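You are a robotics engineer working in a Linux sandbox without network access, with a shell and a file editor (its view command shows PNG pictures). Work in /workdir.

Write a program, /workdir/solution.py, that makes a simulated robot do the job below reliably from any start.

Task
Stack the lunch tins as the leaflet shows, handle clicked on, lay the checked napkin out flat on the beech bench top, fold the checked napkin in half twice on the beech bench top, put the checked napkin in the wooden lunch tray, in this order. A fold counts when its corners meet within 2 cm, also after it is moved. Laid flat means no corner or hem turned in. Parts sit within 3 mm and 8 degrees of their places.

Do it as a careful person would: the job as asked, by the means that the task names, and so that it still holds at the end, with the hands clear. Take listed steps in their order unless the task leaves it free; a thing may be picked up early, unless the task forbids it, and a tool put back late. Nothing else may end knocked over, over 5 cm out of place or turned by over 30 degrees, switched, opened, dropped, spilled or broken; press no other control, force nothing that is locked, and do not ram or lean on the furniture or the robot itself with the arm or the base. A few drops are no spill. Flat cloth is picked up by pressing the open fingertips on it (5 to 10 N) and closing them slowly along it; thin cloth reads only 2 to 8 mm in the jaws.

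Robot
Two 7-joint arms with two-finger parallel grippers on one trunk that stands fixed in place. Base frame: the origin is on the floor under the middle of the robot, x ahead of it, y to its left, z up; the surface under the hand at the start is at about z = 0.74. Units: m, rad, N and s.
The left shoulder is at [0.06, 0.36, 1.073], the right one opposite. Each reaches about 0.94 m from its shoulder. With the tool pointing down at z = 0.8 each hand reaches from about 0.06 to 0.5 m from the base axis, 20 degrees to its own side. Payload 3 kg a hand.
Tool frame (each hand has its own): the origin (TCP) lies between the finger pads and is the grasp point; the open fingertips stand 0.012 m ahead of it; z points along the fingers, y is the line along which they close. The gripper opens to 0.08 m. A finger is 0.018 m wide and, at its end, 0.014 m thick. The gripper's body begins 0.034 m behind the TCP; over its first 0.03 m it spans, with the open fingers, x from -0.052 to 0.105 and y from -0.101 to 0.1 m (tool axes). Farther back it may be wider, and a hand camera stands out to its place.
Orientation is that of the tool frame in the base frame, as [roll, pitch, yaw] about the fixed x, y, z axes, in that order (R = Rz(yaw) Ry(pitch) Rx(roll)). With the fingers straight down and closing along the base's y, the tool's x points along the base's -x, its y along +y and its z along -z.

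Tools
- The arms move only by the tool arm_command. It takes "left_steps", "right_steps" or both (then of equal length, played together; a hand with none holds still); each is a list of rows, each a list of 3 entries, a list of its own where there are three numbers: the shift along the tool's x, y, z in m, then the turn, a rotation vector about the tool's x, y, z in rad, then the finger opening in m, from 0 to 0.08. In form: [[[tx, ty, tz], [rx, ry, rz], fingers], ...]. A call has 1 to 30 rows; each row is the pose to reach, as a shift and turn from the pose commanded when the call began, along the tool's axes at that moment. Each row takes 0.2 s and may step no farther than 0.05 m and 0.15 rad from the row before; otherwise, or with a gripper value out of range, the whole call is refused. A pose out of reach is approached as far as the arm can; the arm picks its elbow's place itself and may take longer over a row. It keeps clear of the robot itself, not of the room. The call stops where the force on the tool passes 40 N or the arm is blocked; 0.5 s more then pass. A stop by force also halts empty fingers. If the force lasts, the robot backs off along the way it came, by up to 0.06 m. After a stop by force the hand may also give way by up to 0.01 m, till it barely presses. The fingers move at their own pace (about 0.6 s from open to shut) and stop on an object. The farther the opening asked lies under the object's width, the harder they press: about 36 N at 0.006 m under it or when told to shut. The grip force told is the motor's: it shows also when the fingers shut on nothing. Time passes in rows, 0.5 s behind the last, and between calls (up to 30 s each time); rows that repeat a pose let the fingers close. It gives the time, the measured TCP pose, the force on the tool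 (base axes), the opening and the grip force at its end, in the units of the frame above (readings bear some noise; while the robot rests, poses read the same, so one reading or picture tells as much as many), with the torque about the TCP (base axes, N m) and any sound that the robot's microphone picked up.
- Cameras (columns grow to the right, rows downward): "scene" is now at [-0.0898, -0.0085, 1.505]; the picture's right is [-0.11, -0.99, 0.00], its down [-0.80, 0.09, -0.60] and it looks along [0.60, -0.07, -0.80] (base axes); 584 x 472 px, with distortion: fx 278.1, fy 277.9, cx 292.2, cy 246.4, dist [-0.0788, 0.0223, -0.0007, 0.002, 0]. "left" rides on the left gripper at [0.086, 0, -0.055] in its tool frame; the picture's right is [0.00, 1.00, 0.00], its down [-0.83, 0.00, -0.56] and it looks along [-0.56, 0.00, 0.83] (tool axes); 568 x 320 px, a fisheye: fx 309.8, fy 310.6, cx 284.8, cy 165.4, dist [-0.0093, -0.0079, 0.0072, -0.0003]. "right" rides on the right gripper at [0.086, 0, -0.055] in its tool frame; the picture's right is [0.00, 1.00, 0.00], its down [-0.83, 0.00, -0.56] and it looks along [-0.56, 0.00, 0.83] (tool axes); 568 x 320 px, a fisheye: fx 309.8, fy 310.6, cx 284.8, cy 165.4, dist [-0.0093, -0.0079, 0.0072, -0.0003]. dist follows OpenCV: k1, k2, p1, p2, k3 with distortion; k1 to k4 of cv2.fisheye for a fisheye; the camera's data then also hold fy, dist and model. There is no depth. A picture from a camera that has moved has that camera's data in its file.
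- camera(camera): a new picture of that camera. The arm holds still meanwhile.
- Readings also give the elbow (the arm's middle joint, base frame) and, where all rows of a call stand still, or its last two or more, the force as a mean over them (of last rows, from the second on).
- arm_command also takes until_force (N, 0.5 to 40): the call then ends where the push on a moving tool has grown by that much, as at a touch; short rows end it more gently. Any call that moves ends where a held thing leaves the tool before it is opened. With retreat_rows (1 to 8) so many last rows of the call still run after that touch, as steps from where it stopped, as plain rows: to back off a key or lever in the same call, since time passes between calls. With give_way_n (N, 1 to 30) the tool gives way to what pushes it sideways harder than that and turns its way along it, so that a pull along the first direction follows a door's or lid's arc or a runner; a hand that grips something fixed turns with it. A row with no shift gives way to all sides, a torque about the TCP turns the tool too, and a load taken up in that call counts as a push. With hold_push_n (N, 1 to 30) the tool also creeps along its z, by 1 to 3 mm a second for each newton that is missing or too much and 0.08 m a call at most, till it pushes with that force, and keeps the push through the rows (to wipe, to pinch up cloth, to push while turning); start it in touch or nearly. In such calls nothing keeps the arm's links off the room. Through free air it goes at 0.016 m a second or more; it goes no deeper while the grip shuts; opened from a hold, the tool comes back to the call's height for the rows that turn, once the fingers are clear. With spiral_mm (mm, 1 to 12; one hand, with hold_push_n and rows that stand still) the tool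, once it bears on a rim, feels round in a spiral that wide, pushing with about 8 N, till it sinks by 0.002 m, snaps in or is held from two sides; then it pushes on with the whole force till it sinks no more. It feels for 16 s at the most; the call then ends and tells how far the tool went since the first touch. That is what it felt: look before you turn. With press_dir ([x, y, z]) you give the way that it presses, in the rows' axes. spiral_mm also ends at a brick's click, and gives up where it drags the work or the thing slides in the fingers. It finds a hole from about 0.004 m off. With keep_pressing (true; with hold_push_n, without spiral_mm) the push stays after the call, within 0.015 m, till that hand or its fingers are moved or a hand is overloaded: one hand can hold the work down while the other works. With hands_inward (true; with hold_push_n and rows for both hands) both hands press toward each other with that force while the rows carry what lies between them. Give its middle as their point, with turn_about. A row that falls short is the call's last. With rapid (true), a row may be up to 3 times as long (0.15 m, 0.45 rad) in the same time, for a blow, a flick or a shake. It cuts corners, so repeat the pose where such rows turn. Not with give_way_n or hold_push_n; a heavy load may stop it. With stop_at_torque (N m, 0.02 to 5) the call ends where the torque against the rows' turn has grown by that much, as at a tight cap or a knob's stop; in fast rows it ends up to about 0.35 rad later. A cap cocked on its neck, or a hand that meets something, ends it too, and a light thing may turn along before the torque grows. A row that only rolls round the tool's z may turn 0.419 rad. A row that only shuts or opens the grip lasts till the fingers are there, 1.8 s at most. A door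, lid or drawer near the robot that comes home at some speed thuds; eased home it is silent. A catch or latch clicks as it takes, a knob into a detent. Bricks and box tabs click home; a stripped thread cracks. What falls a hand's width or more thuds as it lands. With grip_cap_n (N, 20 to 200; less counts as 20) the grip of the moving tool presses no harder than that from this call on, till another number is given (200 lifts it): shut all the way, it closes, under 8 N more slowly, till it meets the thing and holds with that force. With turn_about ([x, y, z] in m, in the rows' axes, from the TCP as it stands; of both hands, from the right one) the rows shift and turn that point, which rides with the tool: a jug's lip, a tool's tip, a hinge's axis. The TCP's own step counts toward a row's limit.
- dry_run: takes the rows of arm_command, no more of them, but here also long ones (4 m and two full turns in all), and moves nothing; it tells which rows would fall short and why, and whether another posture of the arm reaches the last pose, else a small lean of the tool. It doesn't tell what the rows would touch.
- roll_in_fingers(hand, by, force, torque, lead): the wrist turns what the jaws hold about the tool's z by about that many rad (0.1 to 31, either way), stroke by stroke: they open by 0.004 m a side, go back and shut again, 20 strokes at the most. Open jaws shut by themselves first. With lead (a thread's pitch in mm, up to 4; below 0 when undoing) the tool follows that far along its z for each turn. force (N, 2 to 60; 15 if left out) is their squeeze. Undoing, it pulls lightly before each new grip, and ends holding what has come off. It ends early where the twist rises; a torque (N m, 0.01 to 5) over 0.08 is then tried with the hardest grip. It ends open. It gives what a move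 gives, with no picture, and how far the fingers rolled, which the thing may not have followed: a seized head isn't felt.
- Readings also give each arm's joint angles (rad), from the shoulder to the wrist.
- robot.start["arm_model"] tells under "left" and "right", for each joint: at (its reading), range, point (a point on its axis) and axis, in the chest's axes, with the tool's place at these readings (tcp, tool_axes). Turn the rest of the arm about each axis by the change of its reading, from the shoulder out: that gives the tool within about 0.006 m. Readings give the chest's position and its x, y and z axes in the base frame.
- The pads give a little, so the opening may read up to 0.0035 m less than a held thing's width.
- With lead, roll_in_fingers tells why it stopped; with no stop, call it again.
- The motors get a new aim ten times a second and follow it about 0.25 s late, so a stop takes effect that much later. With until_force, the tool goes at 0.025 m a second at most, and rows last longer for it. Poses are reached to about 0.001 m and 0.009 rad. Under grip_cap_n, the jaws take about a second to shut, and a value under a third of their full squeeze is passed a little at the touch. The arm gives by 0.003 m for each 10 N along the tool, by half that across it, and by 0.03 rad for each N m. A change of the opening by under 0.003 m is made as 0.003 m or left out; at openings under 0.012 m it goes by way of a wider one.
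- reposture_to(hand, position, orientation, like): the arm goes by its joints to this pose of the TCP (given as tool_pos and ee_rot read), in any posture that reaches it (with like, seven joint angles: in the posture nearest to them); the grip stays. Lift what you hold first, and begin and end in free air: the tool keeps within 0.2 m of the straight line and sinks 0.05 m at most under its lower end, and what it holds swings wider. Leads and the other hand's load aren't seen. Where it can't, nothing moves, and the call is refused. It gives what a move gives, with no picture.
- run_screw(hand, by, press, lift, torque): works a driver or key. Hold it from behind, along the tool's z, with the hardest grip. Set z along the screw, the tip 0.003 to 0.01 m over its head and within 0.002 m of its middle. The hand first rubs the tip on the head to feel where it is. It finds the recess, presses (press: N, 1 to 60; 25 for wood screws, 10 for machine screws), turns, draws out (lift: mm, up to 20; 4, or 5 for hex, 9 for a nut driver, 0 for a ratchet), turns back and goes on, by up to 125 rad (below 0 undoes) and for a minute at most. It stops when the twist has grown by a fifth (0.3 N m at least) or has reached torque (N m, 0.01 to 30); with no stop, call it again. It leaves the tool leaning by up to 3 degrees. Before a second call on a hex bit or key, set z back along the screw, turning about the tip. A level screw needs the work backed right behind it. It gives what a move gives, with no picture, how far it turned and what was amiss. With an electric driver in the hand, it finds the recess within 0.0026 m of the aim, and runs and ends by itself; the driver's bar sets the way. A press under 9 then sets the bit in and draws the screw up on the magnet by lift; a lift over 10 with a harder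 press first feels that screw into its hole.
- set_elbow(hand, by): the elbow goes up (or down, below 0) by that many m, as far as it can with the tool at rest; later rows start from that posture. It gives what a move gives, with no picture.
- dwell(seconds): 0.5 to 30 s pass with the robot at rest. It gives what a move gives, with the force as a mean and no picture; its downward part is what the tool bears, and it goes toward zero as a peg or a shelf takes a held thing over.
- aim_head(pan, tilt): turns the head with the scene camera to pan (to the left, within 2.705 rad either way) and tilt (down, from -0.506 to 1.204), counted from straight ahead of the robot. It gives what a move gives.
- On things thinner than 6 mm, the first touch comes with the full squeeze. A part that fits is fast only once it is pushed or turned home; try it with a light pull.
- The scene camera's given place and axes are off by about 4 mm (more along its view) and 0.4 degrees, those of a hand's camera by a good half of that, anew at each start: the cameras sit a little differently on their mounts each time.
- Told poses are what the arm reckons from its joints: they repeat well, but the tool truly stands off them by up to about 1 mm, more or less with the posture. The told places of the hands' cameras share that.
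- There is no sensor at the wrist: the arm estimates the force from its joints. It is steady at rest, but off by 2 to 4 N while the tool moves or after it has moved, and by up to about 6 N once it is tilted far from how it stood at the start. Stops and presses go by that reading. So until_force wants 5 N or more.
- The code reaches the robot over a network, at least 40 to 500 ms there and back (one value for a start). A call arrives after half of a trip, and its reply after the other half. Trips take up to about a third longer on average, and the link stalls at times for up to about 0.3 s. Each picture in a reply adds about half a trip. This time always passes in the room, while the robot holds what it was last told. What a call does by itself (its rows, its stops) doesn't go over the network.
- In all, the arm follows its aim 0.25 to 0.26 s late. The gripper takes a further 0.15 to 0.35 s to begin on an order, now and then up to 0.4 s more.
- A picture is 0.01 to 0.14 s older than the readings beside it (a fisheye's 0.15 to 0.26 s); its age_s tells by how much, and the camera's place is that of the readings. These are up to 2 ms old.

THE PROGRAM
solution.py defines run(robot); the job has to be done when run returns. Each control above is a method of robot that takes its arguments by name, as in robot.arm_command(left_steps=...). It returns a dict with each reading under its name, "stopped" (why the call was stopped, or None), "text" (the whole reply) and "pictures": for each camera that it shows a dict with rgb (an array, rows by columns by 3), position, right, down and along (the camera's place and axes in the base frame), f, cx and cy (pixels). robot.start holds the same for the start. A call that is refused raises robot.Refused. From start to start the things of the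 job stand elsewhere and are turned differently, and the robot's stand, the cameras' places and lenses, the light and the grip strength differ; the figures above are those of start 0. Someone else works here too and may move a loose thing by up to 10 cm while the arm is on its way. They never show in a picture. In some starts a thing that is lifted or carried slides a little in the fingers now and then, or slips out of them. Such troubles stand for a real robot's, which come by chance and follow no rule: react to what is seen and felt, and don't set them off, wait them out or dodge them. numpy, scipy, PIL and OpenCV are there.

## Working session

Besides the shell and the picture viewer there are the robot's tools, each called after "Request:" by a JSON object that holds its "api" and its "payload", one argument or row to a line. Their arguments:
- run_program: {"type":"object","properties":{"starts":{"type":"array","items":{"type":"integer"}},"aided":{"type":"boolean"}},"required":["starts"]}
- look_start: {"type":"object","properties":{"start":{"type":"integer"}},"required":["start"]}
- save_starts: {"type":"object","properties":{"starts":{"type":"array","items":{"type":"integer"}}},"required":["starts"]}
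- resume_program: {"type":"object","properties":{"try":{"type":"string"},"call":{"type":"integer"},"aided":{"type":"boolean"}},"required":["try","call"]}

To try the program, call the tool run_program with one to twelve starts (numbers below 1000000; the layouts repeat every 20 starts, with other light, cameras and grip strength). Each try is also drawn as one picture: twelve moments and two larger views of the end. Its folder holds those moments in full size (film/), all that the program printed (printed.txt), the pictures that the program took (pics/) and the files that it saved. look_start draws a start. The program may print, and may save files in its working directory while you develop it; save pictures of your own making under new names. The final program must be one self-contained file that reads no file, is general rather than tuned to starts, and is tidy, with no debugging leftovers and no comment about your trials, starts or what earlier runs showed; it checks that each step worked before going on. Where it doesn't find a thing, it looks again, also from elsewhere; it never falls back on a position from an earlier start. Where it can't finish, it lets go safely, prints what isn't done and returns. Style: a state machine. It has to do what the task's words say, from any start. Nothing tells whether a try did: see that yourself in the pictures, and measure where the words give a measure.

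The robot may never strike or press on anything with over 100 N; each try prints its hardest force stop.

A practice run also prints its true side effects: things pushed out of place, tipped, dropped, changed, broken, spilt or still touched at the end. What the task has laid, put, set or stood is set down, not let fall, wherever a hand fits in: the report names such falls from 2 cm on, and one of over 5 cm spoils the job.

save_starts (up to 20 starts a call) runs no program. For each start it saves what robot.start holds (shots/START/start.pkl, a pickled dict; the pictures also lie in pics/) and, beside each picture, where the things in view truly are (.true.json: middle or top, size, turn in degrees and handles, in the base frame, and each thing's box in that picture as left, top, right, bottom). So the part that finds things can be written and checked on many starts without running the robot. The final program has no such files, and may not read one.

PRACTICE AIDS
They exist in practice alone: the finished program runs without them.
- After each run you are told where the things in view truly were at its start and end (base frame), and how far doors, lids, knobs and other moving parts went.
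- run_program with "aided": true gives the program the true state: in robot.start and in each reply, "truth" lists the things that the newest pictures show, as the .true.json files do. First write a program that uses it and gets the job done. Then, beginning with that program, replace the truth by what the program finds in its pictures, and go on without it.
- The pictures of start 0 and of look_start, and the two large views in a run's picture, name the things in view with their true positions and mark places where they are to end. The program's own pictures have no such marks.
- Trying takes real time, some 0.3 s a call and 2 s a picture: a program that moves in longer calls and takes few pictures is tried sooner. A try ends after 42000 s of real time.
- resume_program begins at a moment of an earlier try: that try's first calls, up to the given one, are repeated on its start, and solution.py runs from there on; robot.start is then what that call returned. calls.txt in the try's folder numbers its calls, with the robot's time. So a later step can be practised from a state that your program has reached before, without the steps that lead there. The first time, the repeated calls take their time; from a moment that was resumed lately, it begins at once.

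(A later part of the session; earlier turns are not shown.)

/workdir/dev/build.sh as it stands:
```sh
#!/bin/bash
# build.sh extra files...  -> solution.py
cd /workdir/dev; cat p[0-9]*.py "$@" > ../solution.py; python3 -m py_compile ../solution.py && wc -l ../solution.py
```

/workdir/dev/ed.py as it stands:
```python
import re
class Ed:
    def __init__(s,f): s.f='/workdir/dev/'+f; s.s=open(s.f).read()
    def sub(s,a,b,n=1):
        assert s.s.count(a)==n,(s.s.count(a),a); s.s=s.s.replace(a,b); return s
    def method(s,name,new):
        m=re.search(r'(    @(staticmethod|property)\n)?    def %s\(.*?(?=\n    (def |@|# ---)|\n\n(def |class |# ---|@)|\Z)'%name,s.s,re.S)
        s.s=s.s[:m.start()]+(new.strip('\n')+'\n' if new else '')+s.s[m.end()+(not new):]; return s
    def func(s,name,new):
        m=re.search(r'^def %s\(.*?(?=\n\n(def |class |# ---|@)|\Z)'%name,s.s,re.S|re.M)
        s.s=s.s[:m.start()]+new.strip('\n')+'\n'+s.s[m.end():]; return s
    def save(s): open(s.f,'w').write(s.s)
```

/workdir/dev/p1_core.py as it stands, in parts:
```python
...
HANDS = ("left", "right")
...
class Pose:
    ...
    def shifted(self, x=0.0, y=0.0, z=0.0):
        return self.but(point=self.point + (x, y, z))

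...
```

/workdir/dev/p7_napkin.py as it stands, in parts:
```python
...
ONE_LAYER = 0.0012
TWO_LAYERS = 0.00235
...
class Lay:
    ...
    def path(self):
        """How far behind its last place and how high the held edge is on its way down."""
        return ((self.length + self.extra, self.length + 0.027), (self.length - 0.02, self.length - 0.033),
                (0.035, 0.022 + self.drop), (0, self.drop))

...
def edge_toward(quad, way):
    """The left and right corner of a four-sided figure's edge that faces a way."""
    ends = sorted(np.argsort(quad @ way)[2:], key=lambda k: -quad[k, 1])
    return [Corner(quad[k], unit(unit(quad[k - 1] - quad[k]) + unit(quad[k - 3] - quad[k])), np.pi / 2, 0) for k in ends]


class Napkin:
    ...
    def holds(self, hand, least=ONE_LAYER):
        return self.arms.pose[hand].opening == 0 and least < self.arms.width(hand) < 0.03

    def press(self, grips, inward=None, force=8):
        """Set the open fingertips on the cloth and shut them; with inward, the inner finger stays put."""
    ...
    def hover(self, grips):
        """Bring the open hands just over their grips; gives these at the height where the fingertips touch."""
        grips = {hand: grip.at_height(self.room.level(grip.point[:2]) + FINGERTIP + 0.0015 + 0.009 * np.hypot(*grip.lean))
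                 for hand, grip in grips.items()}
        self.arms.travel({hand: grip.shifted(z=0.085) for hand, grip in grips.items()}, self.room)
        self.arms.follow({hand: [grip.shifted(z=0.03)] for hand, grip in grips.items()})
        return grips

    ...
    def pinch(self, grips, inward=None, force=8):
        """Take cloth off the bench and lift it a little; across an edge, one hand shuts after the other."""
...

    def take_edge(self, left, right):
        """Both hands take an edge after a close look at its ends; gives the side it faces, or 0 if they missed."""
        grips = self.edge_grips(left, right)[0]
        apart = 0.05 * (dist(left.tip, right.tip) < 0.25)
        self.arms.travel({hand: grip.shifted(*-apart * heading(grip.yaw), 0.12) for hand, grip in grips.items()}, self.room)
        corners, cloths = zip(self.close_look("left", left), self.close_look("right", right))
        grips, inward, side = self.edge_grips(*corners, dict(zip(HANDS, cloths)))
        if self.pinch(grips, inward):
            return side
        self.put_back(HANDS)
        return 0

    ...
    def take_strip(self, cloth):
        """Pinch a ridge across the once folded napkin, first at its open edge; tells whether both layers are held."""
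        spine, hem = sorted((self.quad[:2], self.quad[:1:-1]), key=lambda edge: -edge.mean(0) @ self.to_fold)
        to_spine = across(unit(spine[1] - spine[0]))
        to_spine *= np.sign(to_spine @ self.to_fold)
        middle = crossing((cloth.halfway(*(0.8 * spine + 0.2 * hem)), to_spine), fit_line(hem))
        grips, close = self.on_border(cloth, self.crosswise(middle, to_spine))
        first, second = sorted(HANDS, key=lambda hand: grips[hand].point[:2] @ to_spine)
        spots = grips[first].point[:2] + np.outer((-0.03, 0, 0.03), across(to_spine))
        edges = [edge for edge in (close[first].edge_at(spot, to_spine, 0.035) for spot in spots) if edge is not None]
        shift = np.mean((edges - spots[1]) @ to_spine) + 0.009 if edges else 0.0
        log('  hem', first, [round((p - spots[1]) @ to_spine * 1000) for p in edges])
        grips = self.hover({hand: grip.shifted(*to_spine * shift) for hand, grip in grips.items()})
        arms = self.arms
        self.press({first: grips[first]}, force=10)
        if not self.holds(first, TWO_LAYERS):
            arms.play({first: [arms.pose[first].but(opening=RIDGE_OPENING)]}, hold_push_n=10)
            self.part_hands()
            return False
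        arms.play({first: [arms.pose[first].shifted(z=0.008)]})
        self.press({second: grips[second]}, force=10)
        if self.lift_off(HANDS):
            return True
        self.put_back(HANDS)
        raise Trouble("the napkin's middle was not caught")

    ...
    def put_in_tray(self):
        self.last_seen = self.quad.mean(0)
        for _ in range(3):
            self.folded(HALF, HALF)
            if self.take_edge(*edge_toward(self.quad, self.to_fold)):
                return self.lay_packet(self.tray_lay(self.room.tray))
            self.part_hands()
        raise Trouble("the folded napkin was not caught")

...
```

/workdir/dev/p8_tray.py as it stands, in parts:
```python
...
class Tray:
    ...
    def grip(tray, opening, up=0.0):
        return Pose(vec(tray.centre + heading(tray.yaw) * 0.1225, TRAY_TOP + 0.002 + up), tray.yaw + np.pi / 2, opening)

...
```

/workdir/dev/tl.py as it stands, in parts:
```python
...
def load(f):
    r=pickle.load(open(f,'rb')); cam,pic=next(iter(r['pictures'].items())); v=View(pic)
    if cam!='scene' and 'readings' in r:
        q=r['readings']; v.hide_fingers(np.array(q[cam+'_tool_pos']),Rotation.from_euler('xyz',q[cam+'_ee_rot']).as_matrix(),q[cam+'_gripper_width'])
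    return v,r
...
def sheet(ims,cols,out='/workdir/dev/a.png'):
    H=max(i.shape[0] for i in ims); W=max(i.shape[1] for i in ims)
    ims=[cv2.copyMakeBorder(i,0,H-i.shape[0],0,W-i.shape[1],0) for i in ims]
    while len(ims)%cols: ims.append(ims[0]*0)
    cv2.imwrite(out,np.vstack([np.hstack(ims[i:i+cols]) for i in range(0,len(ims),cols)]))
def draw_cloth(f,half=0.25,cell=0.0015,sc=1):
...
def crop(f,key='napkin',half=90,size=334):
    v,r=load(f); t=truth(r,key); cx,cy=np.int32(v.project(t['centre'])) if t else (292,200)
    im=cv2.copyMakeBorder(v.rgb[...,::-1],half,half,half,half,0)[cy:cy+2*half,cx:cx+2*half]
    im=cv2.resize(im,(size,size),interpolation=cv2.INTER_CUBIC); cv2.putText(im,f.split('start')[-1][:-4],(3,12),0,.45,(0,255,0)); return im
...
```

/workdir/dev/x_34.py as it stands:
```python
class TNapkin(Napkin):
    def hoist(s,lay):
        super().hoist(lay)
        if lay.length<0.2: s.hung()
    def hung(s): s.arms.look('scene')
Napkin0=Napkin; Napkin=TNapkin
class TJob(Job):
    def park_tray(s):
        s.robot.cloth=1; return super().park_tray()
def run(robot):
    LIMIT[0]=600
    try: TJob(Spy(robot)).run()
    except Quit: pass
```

```bash
cd /workdir/runs/034_start16; sed -n 228,240p calls.txt | cut -c1-260; python3 - <<'E'
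import pickle,numpy as np
for f in ['232_take_ridge.pkl','233_take_ridge.pkl']:
    try: r=pickle.load(open(f,'rb'))['readings']
    except Exception as e: print(e); continue
    print({k:np.round(v,3).tolist() for k,v in r.items() if any(s in k for s in('tool_pos','ee_rot','elbow','joint'))})
E
ls | grep -E "^2[23]"
```

```text
228 443.5 s arm_command
229 448.7 s arm_command
230 448.8 s camera
231 453.4 s arm_command
232 453.5 s camera
233 453.6 s camera
234 455.3 s arm_command
235 456.6 s arm_command
236 461.1 s arm_command
237 465.5 s arm_command
238 466.2 s arm_command
239 469.4 s arm_command
240 469.5 s camera
{'left_tool_pos': [0.637, -0.128, 0.845], 'left_ee_rot': [-3.138, -0.002, 0.848], 'left_joint angles': [0.405, 0.988, 0.45, 1.215, -0.438, 1.037, -1.393], 'left_elbow': [0.326, 0.207, 1.185], 'right_tool_pos': [0.525, -0.255, 0.848], 'right_ee_rot': [3.14, 0.304, -2.286], 'right_joint angles': [0.26, 0.202, 0.031, 2.55, 0.88, 0.202, -1.415], 'right_elbow': [0.199, -0.321, 1.366], "left joints allow a turn about the tool's z of": [2.443, -0.175], "right joints allow a turn about the tool's z of": [0.349, -3.84]}
{'left_tool_pos': [0.637, -0.128, 0.845], 'left_ee_rot': [-3.138, -0.002, 0.848], 'left_joint angles': [0.405, 0.988, 0.45, 1.215, -0.438, 1.037, -1.393], 'left_elbow': [0.326, 0.207, 1.185], 'right_tool_pos': [0.525, -0.255, 0.848], 'right_ee_rot': [3.14, 0.304, -2.286], 'right_joint angles': [0.26, 0.202, 0.031, 2.55, 0.88, 0.202, -1.415], 'right_elbow': [0.199, -0.321, 1.366], "left joints allow a turn about the tool's z of": [2.443, -0.175], "right joints allow a turn about the tool's z of": [0.349, -3.84]}
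225_hung.pkl
230_folded.pkl
232_take_ridge.pkl
233_take_ridge.pkl
```

```bash
cd /workdir/runs; for s in 034_start0 034_start14 029_start7; do grep -A14 "## fill_tray" $s/log.txt | cut -c1-140; done; grep -h -B3 -A3 "tuck\|jaws" 020_*/log.txt | head -20 | cut -c1-160
```

```text
## fill_tray 296.4
   [164 t=300.4] folded open 0.28 top 0.773 [[431,-21,0],[470,-113,0],[415,-105,1],[420,-57,0]] S99
folded [11, 12, 17, 8] 1.1574
   [166 t=306.6] close_look open 0.28 top 0.773 [[431,-21,0],[470,-113,0],[415,-105,1],[420,-57,0]] S99
   [171 t=314] press [('r', 3.2, 15.1, 8)]
   [174 t=321] press [('l', 2.2, 16.4, 8)]
   [177 t=326.4] hung open 0.14 top 0.931 [[277,-325,37],[374,-428,16],[346,-363,30],[278,-356,24]] P33,68
   [183 t=340.5] folded open 0.28 top 0.787 [[386,-295,9],[382,-422,5],[351,-371,5],[365,-344,13]] P31,53
folded [36, 10, 16, 9] 1.1625
## return_tray 340.5
   [185 t=341.7] locate open 0.28 top 0.787 [[386,-295,9],[382,-422,5],[351,-371,5],[365,-344,13]] P31,53
  tray [0.4556, -0.4021, 0.764] 0.0218 0.5368
   [193 t=356.4] locate open 0.28 top 0.787 [[347,-286,7],[323,-412,5],[300,-355,5],[317,-332,11]] P29,55
  tray [0.4, -0.4032, 0.7645] -9.4373 0.5412
## check 356.4
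## fill_tray 402.6
   [171 t=407.0] folded open 0.29 top 0.766 [[436,3,0],[510,-71,-1],[429,-102,0],[428,-36,2]] S105
folded [19, 8, 14, 17] 1.1464
   [173 t=413.4] close_look open 0.29 top 0.766 [[436,3,0],[510,-71,-1],[429,-102,0],[428,-36,2]] S105
   [178 t=424] press [('r', 3.1, 15.7, 9)]
   [181 t=431] press [('l', 3.9, 15.9, 8)]
   [184 t=438.0] hung open 0.13 top 0.934 [[310,-302,48],[374,-381,14],[336,-376,19],[269,-345,15]] S111
   [190 t=453.9] folded open 0.28 top 0.779 [[385,-292,5],[380,-369,4],[351,-385,25],[359,-347,5]] S101
folded [39, -4, 3, -4] 1.101
## return_tray 453.9
   [192 t=456.2] locate open 0.28 top 0.779 [[385,-292,5],[380,-369,4],[351,-385,25],[359,-347,5]] S101
  tray [0.4579, -0.4002, 0.7589] 0.3232 0.585
   [200 t=474.3] locate open 0.28 top 0.778 [[403,-276,5],[390,-351,4],[359,-364,25],[372,-325,5]] S100
  tray [0.4635, -0.3912, 0.7576] -7.5731 0.5533
## check 474.3
packet    t=178 open 0.26 top 16 [[560,-15,0],[557,-11,0],[549,-9,0],[559,-11,6]] w [79.9, 79.9]
  tuck dt 3.4 [('left', 0.0044, 0.7576, 8.3), ('right', 0.0102, 0.7573, 12.7)]
lifted    t=192 open 0.22 top 59 [[564,-12,0],[561,-7,0],[553,-5,0],[552,-8,7]] w [3.7, 3.7]
hang      t=195 open 0.06 top 193 [[588,-39,16],[578,-42,16],[573,-44,16],[600,-12,31]] w [3.7, 3.7]
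held      t=199 open 0.23 top 28 [[586,-47,1],[584,-44,0],[579,-44,0],[574,-48,6]] w [4.8, 4.1]
relaid    t=205 open 0.26 top 12 [[585,-47,1],[583,-44,0],[578,-45,0],[575,-48,6]] w [30.3, 29.6]
spread 10
x         t=209 open 0.26 top 12 [[585,-47,1],[583,-44,0],[578,-45,0],[575,-48,6]] w [79.9, 29.6]
  tuck dt 3.3 [('right', 0.002, 0.7551, 9.3)]
lifted    t=217 open 0.23 top 70 [[573,-38,2],[586,-31,1],[586,-30,0],[562,-40,6]] w [79.9, 2.0]
rim       t=221 open 0.23 top 73 [[369,-344,8],[376,-327,0],[378,-310,0],[365,-350,27]] w [79.9, 2.0]
held      t=224 open 0.26 top 57 [[367,-446,5],[374,-427,5],[375,-407,5],[365,-460,13]] w [79.9, 2.0]grep: 029_start7/log.txt: No such file or directory
```

```bash
cd /workdir/dev; python3 - <<'E'
import sys; sys.path.insert(0,'/workdir/dev')
from ed import Ed
e=Ed('p7_napkin.py')
e.sub('''    def take_edge(self, left, right):''','''    def take_edge(self, left, right, least=ONE_LAYER):''')
e.sub('''        if self.pinch(grips, inward):
            return side''','''        if self.pinch(grips, inward) and all(self.holds(hand, least) for hand in HANDS):
            return side''')
e.sub("self.take_edge(*edge_toward(self.quad, self.to_fold))","self.take_edge(*edge_toward(self.quad, self.to_fold), TWO_LAYERS)")
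e.sub('''        grips = self.hover({hand: grip.shifted(*to_spine * shift) for hand, grip in grips.items()})
''','''        waiting = {first: shift, second: shift + 0.02}
        grips = self.hover({hand: grip.shifted(*to_spine * waiting[hand]) for hand, grip in grips.items()})
''')
e.sub("self.press({second: grips[second]}, force=10)","self.press({second: grips[second].shifted(*-to_spine * 0.02)}, force=10)")
e.save()
E
python3 t_mock.py 2,16 2>&1 | tail -3; sed -i 's/LIMIT\[0\]=600/LIMIT[0]=540/' x_34.py; ./build.sh dbg.py x_34.py
```

```text
2 ok 69 188 cpu 9
16 ok 68 187 cpu 3
2028 ../solution.py
```

Request:
{"api": "run_program", "payload": {
  "starts": [2,4,100,105,109,110,112,113,116,117,118,119],
  "aided": true
}}

```text
start 2: the program ran to its end; ended at 541 s after 262 calls; force stops 1, the hardest at 125 N; side effects: lunch napkin is still touched; picture: runs/039_start2/film.png
truly, at the start (base frame, m): green lunch carrier middle [0.475, 0.181, 0.831], turned -91.0 degrees; yellow enamel tin middle [0.452, 0.345, 0.774], turned -91.0 degrees; red enamel tin middle [0.582, 0.343, 0.774], turned -91.0 degrees; white enamel lid middle [0.605, 0.179, 0.767], turned -91.0 degrees; wooden carrier handle middle [0.705, 0.379, 0.76], turned -100.0 degrees; checked napkin middle [0.599, -0.127, 0.767], its own corners [[0.626, -0.131, 0.741], [0.565, -0.235, 0.741], [0.661, -0.127, 0.769], [0.559, 0.03, 0.774]], 19% lying open; beech bench top top [0.73, -0.13, 0.74], turned -90.0 degrees; lunch tray top [0.516, -0.381, 0.745], turned -73.0 degrees; wooden lunch tray middle [0.516, -0.381, 0.755], turned -73.0 degrees; brown prep board middle [0.546, 0.262, 0.746], turned -91.0 degrees; lunch tins leaflet middle [0.883, 0.221, 0.873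], turned -104.0 degrees
truly, at the end (base frame, m): green lunch carrier middle [0.476, 0.18, 0.831], turned -92.0 degrees; yellow enamel tin middle [0.476, 0.181, 0.809], turned -92.0 degrees; red enamel tin middle [0.476, 0.181, 0.849], turned -92.0 degrees; white enamel lid middle [0.476, 0.18, 0.881], turned -24.0 degrees; wooden carrier handle middle [0.476, 0.18, 0.905], turned -92.0 degrees; checked napkin middle [0.597, -0.127, 0.747], its own corners [[0.471, -0.12, 0.741], [0.704, 0.078, 0.749], [0.413, -0.102, 0.741], [0.655, -0.33, 0.77]], 53% lying open; beech bench top top [0.73, -0.13, 0.74], turned -90.0 degrees; lunch tray top [0.523, -0.578, 0.745], turned -90.0 degrees; oblong dish middle [0.76, -0.56, 0.75], turned -90.0 degrees; wooden lunch tray middle [0.523, -0.578, 0.755], turned -90.0 degrees; brown prep board middle [0.546, 0.262, 0.746], turned -91.0 degrees; wooden urn handle middle [0.5, -0.132, 0.357], turned -90.0 degrees; brass tap key middle [0.5, -0.042, 0.367], turned -90.0 degrees; wooden urn handle middle [0.5, -0.207, 0.357], turned -90.0 degrees
flatten: stopped in row 6 (left hand): the force on the tool passed its limit a
fold_twice: the fold is not neat
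time limit

start 4: the program ran to its end; ended at 541 s after 241 calls; force stops 0; side effects: none; picture: runs/039_start4/film.png
truly, at the start (base frame, m): green lunch carrier middle [0.425, 0.158, 0.831], turned -90.0 degrees; yellow enamel tin middle [0.4, 0.322, 0.774], turned -90.0 degrees; red enamel tin middle [0.53, 0.322, 0.774], turned -90.0 degrees; white enamel lid middle [0.555, 0.158, 0.767], turned -90.0 degrees; wooden carrier handle middle [0.675, 0.388, 0.749], turned 89.0 degrees; checked napkin middle [0.54, -0.131, 0.77], its own corners [[0.574, -0.149, 0.741], [0.527, -0.256, 0.741], [0.601, -0.135, 0.786], [0.466, 0.006, 0.768]], 20% lying open; beech bench top top [0.68, -0.13, 0.74], turned -90.0 degrees; lunch tray top [0.456, -0.398, 0.745], turned -103.0 degrees; wooden lunch tray middle [0.456, -0.398, 0.755], turned -103.0 degrees; lunch tins leaflet middle [0.899, 0.227, 0.873], turned -99.0 degrees; brown prep board middle [0.495, 0.24, 0.746], turned -90.0 degrees
truly, at the end (base frame, m): green lunch carrier middle [0.425, 0.158, 0.831], turned -96.0 degrees; yellow enamel tin middle [0.425, 0.157, 0.809], turned -96.0 degrees; red enamel tin middle [0.425, 0.157, 0.849], turned -95.0 degrees; white enamel lid middle [0.425, 0.156, 0.881], turned -27.0 degrees; wooden carrier handle middle [0.586, 0.334, 0.76], turned 90.0 degrees; checked napkin middle [0.54, -0.131, 0.77], its own corners [[0.574, -0.149, 0.741], [0.527, -0.256, 0.741], [0.601, -0.135, 0.786], [0.466, 0.006, 0.768]], 20% lying open; beech bench top top [0.68, -0.13, 0.74], turned -90.0 degrees; lunch tray top [0.456, -0.398, 0.745], turned -103.0 degrees; brown prep board middle [0.495, 0.24, 0.746], turned -90.0 degrees; lunch tins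 leaflet middle [0.899, 0.227, 0.873], turned -99.0 degrees; wooden lunch tray middle [0.456, -0.398, 0.755], turned -103.0 degrees
stack_tins: stopped in row 5 (left hand): the held thing left the tool; the comman
stack_tins: stopped in row 8 (left hand): the held thing left the tool; the comman
time limit

start 100: the program ran to its end; ended at 542 s after 255 calls; force stops 0; side effects: none; picture: runs/039_start100/film.png
truly, at the start (base frame, m): green lunch carrier middle [0.414, 0.235, 0.831], turned -83.0 degrees; yellow enamel tin middle [0.37, 0.395, 0.774], turned -83.0 degrees; red enamel tin middle [0.499, 0.41, 0.774], turned -83.0 degrees; white enamel lid middle [0.543, 0.25, 0.767], turned -83.0 degrees; wooden carrier handle middle [0.597, 0.414, 0.76], turned -83.0 degrees; checked napkin middle [0.49, -0.081, 0.77], its own corners [[0.524, -0.099, 0.741], [0.477, -0.206, 0.741], [0.551, -0.085, 0.786], [0.416, 0.056, 0.768]], 20% lying open; beech bench top top [0.63, -0.08, 0.74], turned -90.0 degrees; lunch tray top [0.397, -0.402, 0.745], turned -100.0 degrees; lunch tins leaflet middle [0.859, 0.248, 0.873], turned -88.0 degrees; wooden lunch tray middle [0.397, -0.402, 0.755], turned -100.0 degrees; brown prep board middle [0.474, 0.325, 0.746], turned -83.0 degrees; oblong dish middle [0.66, -0.51, 0.75], turned -90.0 degrees
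truly, at the end (base frame, m): green lunch carrier middle [0.413, 0.233, 0.831], turned -84.0 degrees; yellow enamel tin middle [0.413, 0.233, 0.809], turned -84.0 degrees; red enamel tin middle [0.413, 0.233, 0.849], turned -84.0 degrees; white enamel lid middle [0.413, 0.232, 0.881], turned -8.0 degrees; wooden carrier handle middle [0.413, 0.233, 0.905], turned -84.0 degrees; checked napkin middle [0.576, -0.138, 0.743], its own corners [[0.766, -0.16, 0.746], [0.503, 0.016, 0.757], [0.478, 0.026, 0.742], [0.762, -0.174, 0.741]], 50% lying open; beech bench top top [0.63, -0.08, 0.74], turned -90.0 degrees; lunch tray top [0.437, -0.54, 0.745], turned -90.0 degrees; oblong dish middle [0.66, -0.51, 0.75], turned -90.0 degrees; wooden lunch tray middle [0.437, -0.54, 0.755], turned -90.0 degrees; lunch tins leaflet middle [0.859, 0.248, 0.873], turned -88.0 degrees; olive soap middle [0.74, -0.51, 0.754], turned -90.0 degrees; brown prep board middle [0.474, 0.325, 0.746], turned -83.0 degrees
fold_twice: the napkin's lower layer was not caught
time limit

start 105: the program ran to its end; ended at 545 s after 258 calls; force stops 1, the hardest at 40 N; side effects: lunch napkin is still touched; picture: runs/039_start105/film.png
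truly, at the start (base frame, m): green lunch carrier middle [0.426, 0.211, 0.831], turned -89.0 degrees; yellow enamel tin middle [0.399, 0.375, 0.774], turned -89.0 degrees; red enamel tin middle [0.529, 0.377, 0.774], turned -89.0 degrees; white enamel lid middle [0.556, 0.213, 0.767], turned -89.0 degrees; wooden carrier handle middle [0.647, 0.412, 0.76], turned -82.0 degrees; checked napkin middle [0.54, -0.081, 0.77], its own corners [[0.574, -0.099, 0.741], [0.527, -0.206, 0.741], [0.601, -0.085, 0.786], [0.466, 0.056, 0.768]], 20% lying open; beech bench top top [0.68, -0.08, 0.74], turned -90.0 degrees; lunch tray top [0.482, -0.365, 0.745], turned -80.0 degrees; brown prep board middle [0.495, 0.294, 0.746], turned -89.0 degrees; wooden lunch tray middle [0.482, -0.365, 0.755], turned -80.0 degrees; lunch tins leaflet middle [0.9, 0.24, 0.873], turned -95.0 degrees
truly, at the end (base frame, m): green lunch carrier middle [0.427, 0.212, 0.831], turned -91.0 degrees; yellow enamel tin middle [0.427, 0.212, 0.809], turned -91.0 degrees; red enamel tin middle [0.427, 0.212, 0.849], turned -91.0 degrees; white enamel lid middle [0.427, 0.212, 0.881], turned -21.0 degrees; wooden carrier handle middle [0.427, 0.212, 0.905], turned -91.0 degrees; checked napkin middle [0.575, -0.279, 0.806], its own corners [[0.489, -0.19, 0.747], [0.519, -0.133, 0.745], [0.52, -0.393, 0.778], [0.549, -0.363, 0.866]], 26% lying open; beech bench top top [0.68, -0.08, 0.74], turned -90.0 degrees; lunch tray top [0.463, -0.527, 0.745], turned -90.0 degrees; oblong dish middle [0.71, -0.51, 0.75], turned -90.0 degrees; wooden lunch tray middle [0.463, -0.527, 0.755], turned -90.0 degrees; olive soap middle [0.79, -0.51, 0.754], turned -90.0 degrees; brown prep board middle [0.495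, 0.294, 0.746], turned -89.0 degrees
fold_twice: the napkin's lower layer was not caught
time limit

start 109: the program ran to its end; ended at 541 s after 266 calls; force stops 0; side effects: lunch napkin is still touched; picture: runs/039_start109/film.png
truly, at the start (base frame, m): green lunch carrier middle [0.504, 0.162, 0.831], turned -74.0 degrees; yellow enamel tin middle [0.435, 0.313, 0.774], turned -74.0 degrees; red enamel tin middle [0.559, 0.349, 0.774], turned -74.0 degrees; white enamel lid middle [0.629, 0.199, 0.767], turned -74.0 degrees; wooden carrier handle middle [0.654, 0.37, 0.76], turned -74.0 degrees; checked napkin middle [0.59, -0.131, 0.77], its own corners [[0.624, -0.149, 0.741], [0.577, -0.256, 0.741], [0.651, -0.135, 0.786], [0.516, 0.006, 0.768]], 20% lying open; beech bench top top [0.73, -0.13, 0.74], turned -90.0 degrees; lunch tray top [0.511, -0.401, 0.745], turned -96.0 degrees; wooden lunch tray middle [0.511, -0.401, 0.755], turned -96.0 degrees; brown prep board middle [0.549, 0.261, 0.746], turned -74.0 degrees; lunch tins leaflet middle [0.944, 0.223, 0.873], turned -77.0 degrees
truly, at the end (base frame, m): green lunch carrier middle [0.51, 0.191, 0.831], turned -73.0 degrees; yellow enamel tin middle [0.51, 0.191, 0.809], turned -74.0 degrees; red enamel tin middle [0.511, 0.192, 0.849], turned -73.0 degrees; white enamel lid middle [0.511, 0.191, 0.881], turned 11.0 degrees; wooden carrier handle middle [0.51, 0.191, 0.905], turned -74.0 degrees; checked napkin middle [0.562, -0.382, 0.769], its own corners [[0.683, -0.331, 0.741], [0.646, -0.532, 0.867], [0.571, -0.354, 0.745], [0.374, -0.248, 0.761]], 38% lying open; beech bench top top [0.73, -0.13, 0.74], turned -90.0 degrees; lunch tray top [0.509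, -0.589, 0.745], turned -90.0 degrees; oblong dish middle [0.76, -0.56, 0.75], turned -90.0 degrees; wooden lunch tray middle [0.509, -0.589, 0.755], turned -90.0 degrees; olive soap middle [0.84, -0.56, 0.754], turned -90.0 degrees
stack_tins: the left hand fell short
fold_twice: the napkin's lower layer was not caught
time limit

start 110: the program ran to its end; ended at 471 s after 247 calls; force stops 6, the hardest at 40 N; side effects: none; picture: runs/039_start110/film.png
truly, at the start (base frame, m): green lunch carrier middle [0.339, 0.278, 0.831], turned -87.0 degrees; yellow enamel tin middle [0.305, 0.441, 0.774], turned -87.0 degrees; red enamel tin middle [0.435, 0.448, 0.774], turned -87.0 degrees; white enamel lid middle [0.468, 0.285, 0.767], turned -87.0 degrees; wooden carrier handle middle [0.554, 0.426, 0.76], turned -92.0 degrees; checked napkin middle [0.44, -0.031, 0.77], its own corners [[0.474, -0.049, 0.741], [0.427, -0.156, 0.741], [0.501, -0.035, 0.786], [0.366, 0.106, 0.768]], 20% lying open; beech bench top top [0.58, -0.03, 0.74], turned -90.0 degrees; lunch tray top [0.359, -0.342, 0.745], turned -98.0 degrees; brown prep board middle [0.404, 0.364, 0.746], turned -87.0 degrees; wooden lunch tray middle [0.359, -0.342, 0.755], turned -98.0 degrees; lunch tins leaflet middle [0.776, 0.318, 0.873], turned -79.0 degrees; oblong dish middle [0.61, -0.46, 0.75], turned -90.0 degrees; olive soap middle [0.69, -0.46, 0.754], turned -90.0 degrees
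truly, at the end (base frame, m): green lunch carrier middle [0.338, 0.278, 0.831], turned -86.0 degrees; yellow enamel tin middle [0.343, 0.393, 0.774], turned -21.0 degrees; red enamel tin middle [0.443, 0.448, 0.774], turned -88.0 degrees; white enamel lid middle [0.468, 0.285, 0.767], turned -87.0 degrees; wooden carrier handle middle [0.554, 0.426, 0.76], turned -92.0 degrees; checked napkin middle [0.44, -0.031, 0.77], its own corners [[0.474, -0.049, 0.741], [0.427, -0.156, 0.741], [0.501, -0.035, 0.786], [0.366, 0.106, 0.768]], 20% lying open; beech bench top top [0.58, -0.03, 0.74], turned -90.0 degrees; lunch tray top [0.359, -0.342, 0.745], turned -98.0 degrees; brown prep board middle [0.404, 0.364, 0.746], turned -87.0 degrees; oblong dish middle [0.61, -0.46, 0.75], turned -90.0 degrees; wooden lunch tray middle [0.359, -0.342, 0.755], turned -98.0 degrees
stack_tins: stopped in row 8 (left hand): the held thing left the tool; the comman
not done: the tins are not stacked with the handle clicked on; the napkin is not laid out flat; the napkin is not folded twice; the napkin is not in the tray; the tray is not back in its place

start 112: the program ran to its end; ended at 541 s after 259 calls; force stops 0; side effects: none; picture: runs/039_start112/film.png
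truly, at the start (base frame, m): green lunch carrier middle [0.491, 0.247, 0.831], turned -89.0 degrees; yellow enamel tin middle [0.462, 0.41, 0.774], turned -89.0 degrees; red enamel tin middle [0.592, 0.413, 0.774], turned -89.0 degrees; white enamel lid middle [0.621, 0.25, 0.767], turned -89.0 degrees; wooden carrier handle middle [0.689, 0.409, 0.76], turned -89.0 degrees; checked napkin middle [0.591, -0.078, 0.768], its own corners [[0.624, -0.098, 0.74], [0.57, -0.19, 0.741], [0.64, -0.076, 0.782], [0.575, 0.037, 0.774]], 16% lying open; beech bench top top [0.73, -0.08, 0.74], turned -90.0 degrees; lunch tray top [0.531, -0.352, 0.745], turned -64.0 degrees; wooden lunch tray middle [0.531, -0.352, 0.755], turned -64.0 degrees; brown prep board middle [0.559, 0.33, 0.746], turned -89.0 degrees; lunch tins leaflet middle [0.866, 0.293, 0.873], turned -85.0 degrees
truly, at the end (base frame, m): green lunch carrier middle [0.493, 0.248, 0.831], turned -90.0 degrees; yellow enamel tin middle [0.493, 0.248, 0.809], turned -90.0 degrees; red enamel tin middle [0.494, 0.247, 0.849], turned -90.0 degrees; white enamel lid middle [0.493, 0.248, 0.881], turned -16.0 degrees; wooden carrier handle middle [0.493, 0.248, 0.905], turned -90.0 degrees; checked napkin middle [0.564, -0.151, 0.754], its own corners [[0.561, -0.091, 0.741], [0.5, -0.078, 0.741], [0.58, -0.048, 0.741], [0.556, -0.087, 0.741]], 22% lying open; beech bench top top [0.73, -0.08, 0.74], turned -90.0 degrees; lunch tray top [0.508, -0.523, 0.745], turned -90.0 degrees; brown prep board middle [0.559, 0.33, 0.746], turned -89.0 degrees
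fill_tray: the left hand fell short
flatten: stopped in row 2 (right hand): the held thing left the tool; the comma
time limit

start 113: the program ran to its end; ended at 541 s after 274 calls; force stops 0; side effects: lunch napkin is still touched; picture: runs/039_start113/film.png
truly, at the start (base frame, m): green lunch carrier middle [0.367, 0.26, 0.831], turned -93.0 degrees; yellow enamel tin middle [0.352, 0.425, 0.774], turned -93.0 degrees; red enamel tin middle [0.482, 0.418, 0.774], turned -93.0 degrees; white enamel lid middle [0.497, 0.253, 0.767], turned -93.0 degrees; wooden carrier handle middle [0.578, 0.405, 0.76], turned -93.0 degrees; checked napkin middle [0.49, -0.081, 0.77], its own corners [[0.524, -0.099, 0.741], [0.477, -0.206, 0.741], [0.551, -0.085, 0.786], [0.416, 0.056, 0.768]], 20% lying open; beech bench top top [0.63, -0.08, 0.74], turned -90.0 degrees; lunch tray top [0.4, -0.443, 0.745], turned -86.0 degrees; lunch tins leaflet middle [0.807, 0.283, 0.873], turned -93.0 degrees; oblong dish middle [0.66, -0.51, 0.75], turned -90.0 degrees; wooden lunch tray middle [0.4, -0.443, 0.755], turned -86.0 degrees; olive soap middle [0.74, -0.51, 0.754], turned -90.0 degrees; brown prep board middle [0.442, 0.338, 0.746], turned -93.0 degrees
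truly, at the end (base frame, m): green lunch carrier middle [0.372, 0.26, 0.831], turned -96.0 degrees; yellow enamel tin middle [0.372, 0.26, 0.809], turned -96.0 degrees; red enamel tin middle [0.372, 0.26, 0.849], turned -96.0 degrees; white enamel lid middle [0.372, 0.259, 0.881], turned -34.0 degrees; wooden carrier handle middle [0.372, 0.26, 0.905], turned -96.0 degrees; checked napkin middle [0.578, -0.141, 0.742], its own corners [[0.77, -0.175, 0.741], [0.478, 0.017, 0.747], [0.485, 0.024, 0.752], [0.764, -0.172, 0.743]], 48% lying open; beech bench top top [0.63, -0.08, 0.74], turned -90.0 degrees; lunch tray top [0.43, -0.527, 0.745], turned -90.0 degrees; brown prep board middle [0.442, 0.338, 0.746], turned -93.0 degrees; wooden lunch tray middle [0.43, -0.527, 0.755], turned -90.0 degrees; lunch tins leaflet middle [0.807, 0.283, 0.873], turned -93.0 degrees
stack_tins: stopped in row 3 (left hand): the held thing left the tool; the comman
stack_tins: stopped in row 5 (left hand): the held thing left the tool; the comman
fold_twice: the napkin's lower layer was not caught
time limit

start 116: the program ran to its end; ended at 541 s after 260 calls; force stops 0; side effects: lunch napkin is still touched; picture: runs/039_start116/film.png
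truly, at the start (base frame, m): green lunch carrier middle [0.47, 0.163, 0.831], turned -89.0 degrees; yellow enamel tin middle [0.442, 0.326, 0.774], turned -89.0 degrees; red enamel tin middle [0.572, 0.328, 0.774], turned -89.0 degrees; white enamel lid middle [0.6, 0.165, 0.767], turned -89.0 degrees; wooden carrier handle middle [0.669, 0.323, 0.76], turned -89.0 degrees; checked napkin middle [0.603, -0.111, 0.766], its own corners [[0.625, -0.138, 0.741], [0.563, -0.227, 0.743], [0.643, -0.166, 0.746], [0.608, 0.007, 0.741]], 18% lying open; beech bench top top [0.73, -0.13, 0.74], turned -90.0 degrees; lunch tray top [0.524, -0.388, 0.745], turned -66.0 degrees; brown prep board middle [0.538, 0.246, 0.746], turned -89.0 degrees; wooden lunch tray middle [0.524, -0.388, 0.755], turned -66.0 degrees; lunch tins leaflet middle [0.966, 0.115, 0.873], turned -81.0 degrees
truly, at the end (base frame, m): green lunch carrier middle [0.472, 0.159, 0.831], turned -90.0 degrees; yellow enamel tin middle [0.472, 0.159, 0.809], turned 90.0 degrees; red enamel tin middle [0.472, 0.159, 0.849], turned -90.0 degrees; white enamel lid middle [0.472, 0.158, 0.881], turned -19.0 degrees; wooden carrier handle middle [0.472, 0.159, 0.905], turned -90.0 degrees; checked napkin middle [0.629, -0.311, 0.793], its own corners [[0.578, -0.239, 0.762], [0.618, -0.212, 0.764], [0.583, -0.443, 0.751], [0.617, -0.422, 0.741]], 18% lying open; beech bench top top [0.73, -0.13, 0.74], turned -90.0 degrees; lunch tray top [0.505, -0.571, 0.745], turned -90.0 degrees; brown prep board middle [0.538, 0.246, 0.746], turned -89.0 degrees; wooden lunch tray middle [0.505, -0.571, 0.755], turned -90.0 degrees; oblong dish middle [0.76, -0.56, 0.75], turned -90.0 degrees; olive soap middle [0.84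, -0.56, 0.754], turned -90.0 degrees
stack_tins: stopped in row 7 (left hand): the held thing left the tool; the comman
stack_tins: stopped in row 5 (left hand): the held thing left the tool; the comman
fold_twice: the napkin's lower layer was not caught
time limit

start 117: the program ran to its end; ended at 541 s after 282 calls; force stops 6, the hardest at 75 N; side effects: lunch tray is still touched; picture: runs/039_start117/film.png
truly, at the start (base frame, m): green lunch carrier middle [0.475, 0.208, 0.831], turned -90.0 degrees; yellow enamel tin middle [0.45, 0.372, 0.774], turned -90.0 degrees; red enamel tin middle [0.58, 0.372, 0.774], turned -90.0 degrees; white enamel lid middle [0.605, 0.208, 0.767], turned -90.0 degrees; wooden carrier handle middle [0.71, 0.435, 0.759], turned -6.0 degrees; checked napkin middle [0.589, -0.078, 0.769], its own corners [[0.627, -0.094, 0.741], [0.568, -0.186, 0.74], [0.641, -0.068, 0.795], [0.518, 0.058, 0.772]], 19% lying open; beech bench top top [0.73, -0.08, 0.74], turned -90.0 degrees; lunch tray top [0.522, -0.345, 0.745], turned -65.0 degrees; brown prep board middle [0.545, 0.29, 0.746], turned -90.0 degrees; wooden lunch tray middle [0.522, -0.345, 0.755], turned -65.0 degrees; lunch tins leaflet middle [0.956, 0.276, 0.873], turned -85.0 degrees; oblong dish middle [0.76, -0.51, 0.75], turned -90.0 degrees; olive soap middle [0.84, -0.51, 0.754], turned -90.0 degrees
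truly, at the end (base frame, m): green lunch carrier middle [0.475, 0.207, 0.831], turned -90.0 degrees; yellow enamel tin middle [0.476, 0.206, 0.809], turned -90.0 degrees; red enamel tin middle [0.475, 0.206, 0.849], turned -90.0 degrees; white enamel lid middle [0.476, 0.205, 0.881], turned -21.0 degrees; wooden carrier handle middle [0.475, 0.207, 0.905], turned -90.0 degrees; checked napkin middle [0.511, -0.519, 0.749], its own corners [[0.462, -0.402, 0.745], [0.425, -0.436, 0.745], [0.424, -0.449, 0.746], [0.422, -0.449, 0.753]], 28% lying open; beech bench top top [0.73, -0.08, 0.74], turned -90.0 degrees; lunch tray top [0.511, -0.52, 0.745], turned -90.0 degrees; wooden lunch tray middle [0.511, -0.52, 0.755], turned -90.0 degrees; oblong dish middle [0.76, -0.51, 0.75], turned -90.0 degrees; brown prep board middle [0.545, 0.29, 0.746], turned -90.0 degrees; olive soap middle [0.84, -0.51, 0.754], turned -90.0 degrees
fill_tray: the fold is not neat
flatten: stopped in row 2 (right hand): the force on the tool passed its limit 
flatten: stopped in row 2 (right hand): the force on the tool passed its limit 
flatten: stopped in row 2 (right hand): the force on the tool passed its limit 
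flatten: stopped in row 2 (right hand): the force on the tool passed its limit 
flatten: stopped in row 2 (right hand): the force on the tool passed its limit 
flatten: stopped in row 2 (right hand): the force on the tool passed its limit 
time limit

start 118: the program ran to its end; ended at 542 s after 275 calls; force stops 0; side effects: lunch napkin is still touched; picture: runs/039_start118/film.png
truly, at the start (base frame, m): green lunch carrier middle [0.38, 0.133, 0.831], turned -99.0 degrees; yellow enamel tin middle [0.38, 0.299, 0.774], turned -99.0 degrees; red enamel tin middle [0.508, 0.279, 0.774], turned -99.0 degrees; white enamel lid middle [0.508, 0.113, 0.767], turned -99.0 degrees; wooden carrier handle middle [0.603, 0.257, 0.76], turned -99.0 degrees; checked napkin middle [0.49, -0.181, 0.77], its own corners [[0.524, -0.199, 0.741], [0.477, -0.306, 0.741], [0.551, -0.185, 0.786], [0.416, -0.044, 0.768]], 20% lying open; beech bench top top [0.63, -0.18, 0.74], turned -90.0 degrees; lunch tray top [0.387, -0.536, 0.745], turned -95.0 degrees; brown prep board middle [0.461, 0.203, 0.746], turned -99.0 degrees; wooden lunch tray middle [0.387, -0.536, 0.755], turned -95.0 degrees
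truly, at the end (base frame, m): green lunch carrier middle [0.383, 0.133, 0.831], turned -100.0 degrees; yellow enamel tin middle [0.383, 0.133, 0.809], turned -100.0 degrees; red enamel tin middle [0.383, 0.133, 0.849], turned -100.0 degrees; white enamel lid middle [0.383, 0.133, 0.881], turned -74.0 degrees; wooden carrier handle middle [0.383, 0.133, 0.905], turned -100.0 degrees; checked napkin middle [0.549, -0.425, 0.779], its own corners [[0.641, -0.615, 0.88], [0.553, -0.348, 0.741], [0.416, -0.232, 0.741], [0.573, -0.423, 0.74]], 36% lying open; beech bench top top [0.63, -0.18, 0.74], turned -90.0 degrees; lunch tray top [0.418, -0.648, 0.745], turned -90.0 degrees; oblong dish middle [0.66, -0.61, 0.75], turned -90.0 degrees; olive soap middle [0.74, -0.61, 0.754], turned -90.0 degrees; wooden lunch tray middle [0.418, -0.648, 0.755], turned -90.0 degrees; brown prep board middle [0.461, 0.203, 0.746], turned -99.0 degrees
fold_twice: the napkin's lower layer was not caught
time limit

start 119: the program ran to its end; ended at 542 s after 261 calls; force stops 0; side effects: none; picture: runs/039_start119/film.png
truly, at the start (base frame, m): green lunch carrier middle [0.45, 0.271, 0.831], turned -77.0 degrees; yellow enamel tin middle [0.39, 0.425, 0.774], turned -77.0 degrees; red enamel tin middle [0.517, 0.453, 0.774], turned -77.0 degrees; white enamel lid middle [0.577, 0.299, 0.767], turned -77.0 degrees; wooden carrier handle middle [0.613, 0.468, 0.76], turned -77.0 degrees; checked napkin middle [0.54, -0.031, 0.77], its own corners [[0.574, -0.049, 0.741], [0.527, -0.156, 0.741], [0.601, -0.035, 0.786], [0.466, 0.106, 0.768]], 20% lying open; beech bench top top [0.68, -0.03, 0.74], turned -90.0 degrees; lunch tray top [0.467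, -0.34, 0.745], turned -109.0 degrees; brown prep board middle [0.501, 0.366, 0.746], turned -77.0 degrees; wooden lunch tray middle [0.467, -0.34, 0.755], turned -109.0 degrees; oblong dish middle [0.71, -0.46, 0.75], turned -90.0 degrees; olive soap middle [0.79, -0.46, 0.754], turned -90.0 degrees
truly, at the end (base frame, m): green lunch carrier middle [0.45, 0.27, 0.831], turned -78.0 degrees; yellow enamel tin middle [0.45, 0.269, 0.809], turned -78.0 degrees; red enamel tin middle [0.45, 0.269, 0.849], turned -78.0 degrees; white enamel lid middle [0.449, 0.268, 0.881], turned -31.0 degrees; wooden carrier handle middle [0.45, 0.27, 0.905], turned -78.0 degrees; checked napkin middle [0.498, -0.104, 0.746], its own corners [[0.379, -0.059, 0.745], [0.699, 0.013, 0.759], [0.382, 0.035, 0.744], [0.455, -0.241, 0.741]], 52% lying open; beech bench top top [0.68, -0.03, 0.74], turned -90.0 degrees; lunch tray top [0.467, -0.49, 0.745], turned -90.0 degrees; wooden lunch tray middle [0.467, -0.49, 0.755], turned -90.0 degrees; oblong dish middle [0.71, -0.46, 0.75], turned -90.0 degrees; brown prep board middle [0.501, 0.366, 0.746], turned -77.0 degrees; olive soap middle [0.79, -0.46, 0.754], turned -90.0 degrees
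fold_twice: the napkin's lower layer was not caught
time limit
```

```bash
cd /workdir; for s in 2 100 105 109 112 113 116 117 118 119; do echo "== $s"; sed -n '/## fold_twice/,/## \(park\|return\)/p' runs/039_start$s/log.txt | grep -v -E "plan|tray \[|border|##" | sed -e 's/^ *//' -e 's/ t=\([0-9]*\)\.[0-9]\]/ \1]/' -e "s/[()']//g" -e 's/, /,/g' -e 's/ open.*\]\]//' | tr '\n' ' ' | cut -c1-900; echo; done
```

```text
== 2
hem left [-8,-9,-8] [189 t=383] press [l,2.7,14.1,10] [192 t=390] press [r,2.7,15.6,10] [195 394] hung S43 [201 406] folded S33 folded [8,6,12,15] 1.1253 TROUBLE the fold is not neat [] 

== 100
hem left [-7,-7,-6] [133 t=276] press [l,2.3,14.0,13] [134 t=278] press [l,43.9,14.0,10] [137 283] folded P7,23 folded [1,-3,-3,3] 1.0003 hem left [-6,-2,-3] [144 t=298] press [l,2.3,14.0,10] [145 t=300] press [l,44.6,14.1,10] [148 305] folded P16,26 folded [2,-3,-1,2] 0.9995 hem left [-5,-2,-1] [155 t=318] press [l,2.3,14.1,9] [156 t=319] press [l,43.9,14.3,9] [159 325] folded P23,26 folded [3,-4,-5,2] 0.9921 TROUBLE the napkins lower layer was not caught [] hem left [-7,-8,-8] [239 t=511] press [l,2.3,14.2,9] [240 t=512] press [l,44.6,14.3,9] [243 517] folded P11,22 folded [4,-1,-3,0] 0.9996 hem left [-2,-2,-5] [250 t=530] press [l,2.3,14.3,10] [251 t=532] press [l,44.6,14.4,9] [254 537] folded P15,30 folded [4,-1,-9,-1] 0.9841 

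== 105
hem left [-9,-9,-10] [186 t=398] press [l,2.0,14.2,11] [187 t=400] press [l,44.2,14.1,9] [190 405] folded P12,25 folded [6,2,0,1] 1.0244 hem left [-8,-7,-8] [197 t=418] press [l,2.0,14.2,11] [198 t=420] press [l,44.9,14.1,10] [201 425] folded P7,38 folded [8,1,-5,0] 1.0091 hem left [-9,-7,-8] [208 t=439] press [l,2.0,14.0,11] [209 t=441] press [l,44.5,14.0,8] [212 448] folded P8,40 folded [8,1,-5,0] 1.0088 TROUBLE the napkins lower layer was not caught [] 

== 109
hem left [-10,-11,-10] [140 t=282] press [l,2.2,13.9,9] [141 t=284] press [l,44.5,13.9,9] [144 288] folded P15,19 folded [3,0,-9,-1] 0.9957 hem left [-9,-7,-7] [151 t=301] press [l,2.2,14.1,10] [152 t=303] press [l,44.5,14.3,9] [155 308] folded P14,35 folded [2,-2,-8,3] 0.9977 hem left [-7,-7,-4] [162 t=320] press [l,2.0,14.0,10] [163 t=321] press [l,44.0,14.3,8] [166 326] folded P11,50 folded [6,-4,-9,7] 1.0076 TROUBLE the napkins lower layer was not caught [] 

== 112
hem left [-11,-11,-10] [181 t=378] press [l,2.4,13.9,11] [184 t=386] press [r,1.7,15.8,10] [187 390] hung S90 [193 403] folded S73 folded [-2,2,8,-1] 1.0143 [195 407] locate S73 [203 425] folded S73 folded [-2,2,9,-2] 1.0152 [205 429] close_look S73 [210 t=438] press [r,2.7,15.5,6] [213 t=444] press [l,3.1,15.3,8] [216 450] hung S55 TROUBLE the left hand fell short [left hand out of reach,approached as far as the arm can: row 6 row 6: the arm would meet the other arm; short by 0.011 m and 0.0 rad] 

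== 113
hem left [-11,-11,-12] [215 t=424] press [l,2.1,14.2,11] [216 t=425] press [l,44.1,14.1,9] [219 431] folded P10,25 folded [3,0,-2,4] 1.0182 hem left [-5,-4,-6] [226 t=446] press [l,2.1,14.1,10] [227 t=447] press [l,44.1,14.2,9] [230 452] folded P9,26 folded [6,0,-6,4] 1.0175 hem left [-5,-5,-8] [237 t=463] press [l,2.1,14.1,9] [238 t=464] press [l,44.8,14.3,9] [241 470] folded P13,27 folded [5,0,-7,3] 1.0107 TROUBLE the napkins lower layer was not caught [] 

== 116
hem left [-15,-15,-15] [159 t=330] press [l,1.8,14.3,8] [160 t=331] press [l,44.5,14.3,9] [163 336] folded P12,14 folded [7,2,-5,1] 1.0165 hem left [-13,-13,-13] [170 t=348] press [l,2.0,14.2,10] [171 t=350] press [l,44.7,14.2,8] [174 355] folded P21,25 folded [9,1,-11,2] 1.01 hem left [-12,-10,-11] [181 t=369] press [l,2.0,13.9,8] [182 t=371] press [l,44.2,14.0,8] [185 377] folded P24,31 folded [12,2,-13,2] 1.0123 TROUBLE the napkins lower layer was not caught [] 

== 117
hem left [-14,-14,-15] [148 t=298] press [l,2.5,14.6,10] [151 t=306] press [r,2.5,16.0,13] [154 310] hung S48 [160 321] folded S34 folded [1,0,5,6] 1.0401 [162 324] locate S34 [170 341] folded S34 folded [2,0,5,5] 1.0402 [172 346] close_look S34 [177 t=355] press [r,2.5,15.9,11] [180 t=361] press [l,9.9,17.8,9] [181 t=363] press [l,3.1,16.7,4] [184 368] hung S72 [190 381] folded S60 folded [41,-7,18,15] 1.1879 TROUBLE the fold is not neat [] 

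== 118
hem left [-11,-11,-12] [145 t=271] press [l,1.9,14.2,10] [146 t=272] press [l,44.6,14.2,9] [149 277] folded P17,23 folded [2,-3,-14,1] 0.9803 hem left [-9,-9,-10] [156 t=290] press [l,1.9,17.5,11] [157 t=292] press [l,44.3,14.5,5] [160 296] folded P19,32 folded [6,-2,-16,3] 0.9897 hem left [-9,-7,-8] [167 t=308] press [l,1.9,14.0,10] [168 t=310] press [l,44.0,14.1,9] [171 315] folded P24,47 folded [9,-3,-21,8] 0.9905 TROUBLE the napkins lower layer was not caught [] 

== 119
hem right [-11,-11,-11] [133 t=267] press [r,2.2,14.2,10] [134 t=269] press [r,44.2,14.2,9] [137 275] folded P21,21 folded [-7,0,0,0] 0.9857 hem right [-7,-6,-9] [144 t=288] press [r,2.0,14.3,9] [145 t=289] press [r,44.7,14.3,10] [148 295] folded P6,34 folded [-6,-1,-1,0] 0.988 hem right [-10,-7,-10] [155 t=308] press [r,2.2,14.1,9] [156 t=310] press [r,44.4,14.2,10] [159 315] folded P7,43 folded [-10,-2,0,1] 0.9828 TROUBLE the napkins lower layer was not caught [] 
```

```bash
cd /workdir/dev; R=../runs/039_start; ls ${R}117/ | grep -E "^1[4-9]" | tr '\n' ' '; cat > t_mix.py <<'E'
from tl import *
# usage: t_mix.py cols files : hung -> scene crop; else plan view
ims=[crop(f,half=60,size=300) if 'hung' in f else cv2.resize(draw_cloth(f,0.15,0.001),(300,300)) for f in sys.argv[2:]]
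sheet(ims,int(sys.argv[1]))
E
python3 t_mix.py 5 ${R}117/154_hung.pkl ${R}117/160_folded.pkl ${R}117/184_hung.pkl ${R}117/190_folded.pkl ${R}2/195_hung.pkl ${R}2/201_folded.pkl ${R}112/187_hung.pkl ${R}112/193_folded.pkl ${R}112/216_hung.pkl ${R}100/137_folded.pkl; grep -h -E "\[(154|160|184|190) " ${R}117/log.txt | cut -c1-140;  grep -h -E "\[(195|201) " ${R}2/log.txt | cut -c1-140
```

```text
141_folded.pkl 143_on_border.pkl 144_on_border.pkl 154_hung.pkl 160_folded.pkl 162_locate.pkl 170_folded.pkl 172_close_look.pkl 173_close_look.pkl 184_hung.pkl 190_folded.pkl 195_locate.pkl 197_locate.pkl    [154 t=310.1] hung open 0.08 top 0.943 [[392,-10,40],[380,-19,28],[358,-13,22],[346,-14,26]] S48
   [160 t=321.4] folded open 0.26 top 0.772 [[482,-13,0],[462,-37,0],[450,-21,0],[449,-23,6]] S34
   [184 t=368.0] hung open 0.10 top 0.949 [[267,-281,73],[285,-305,33],[265,-340,33],[254,-342,37]] S72
   [190 t=381.4] folded open 0.27 top 0.773 [[404,-265,5],[367,-298,5],[366,-311,5],[366,-311,12]] S60
   [195 t=394.1] hung open 0.06 top 0.944 [[434,-50,24],[409,-40,36],[452,-37,33],[438,-44,26]] S43
   [201 t=406.6] folded open 0.27 top 0.762 [[515,-46,0],[517,-48,2],[543,-27,0],[521,-46,0]] S33
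```

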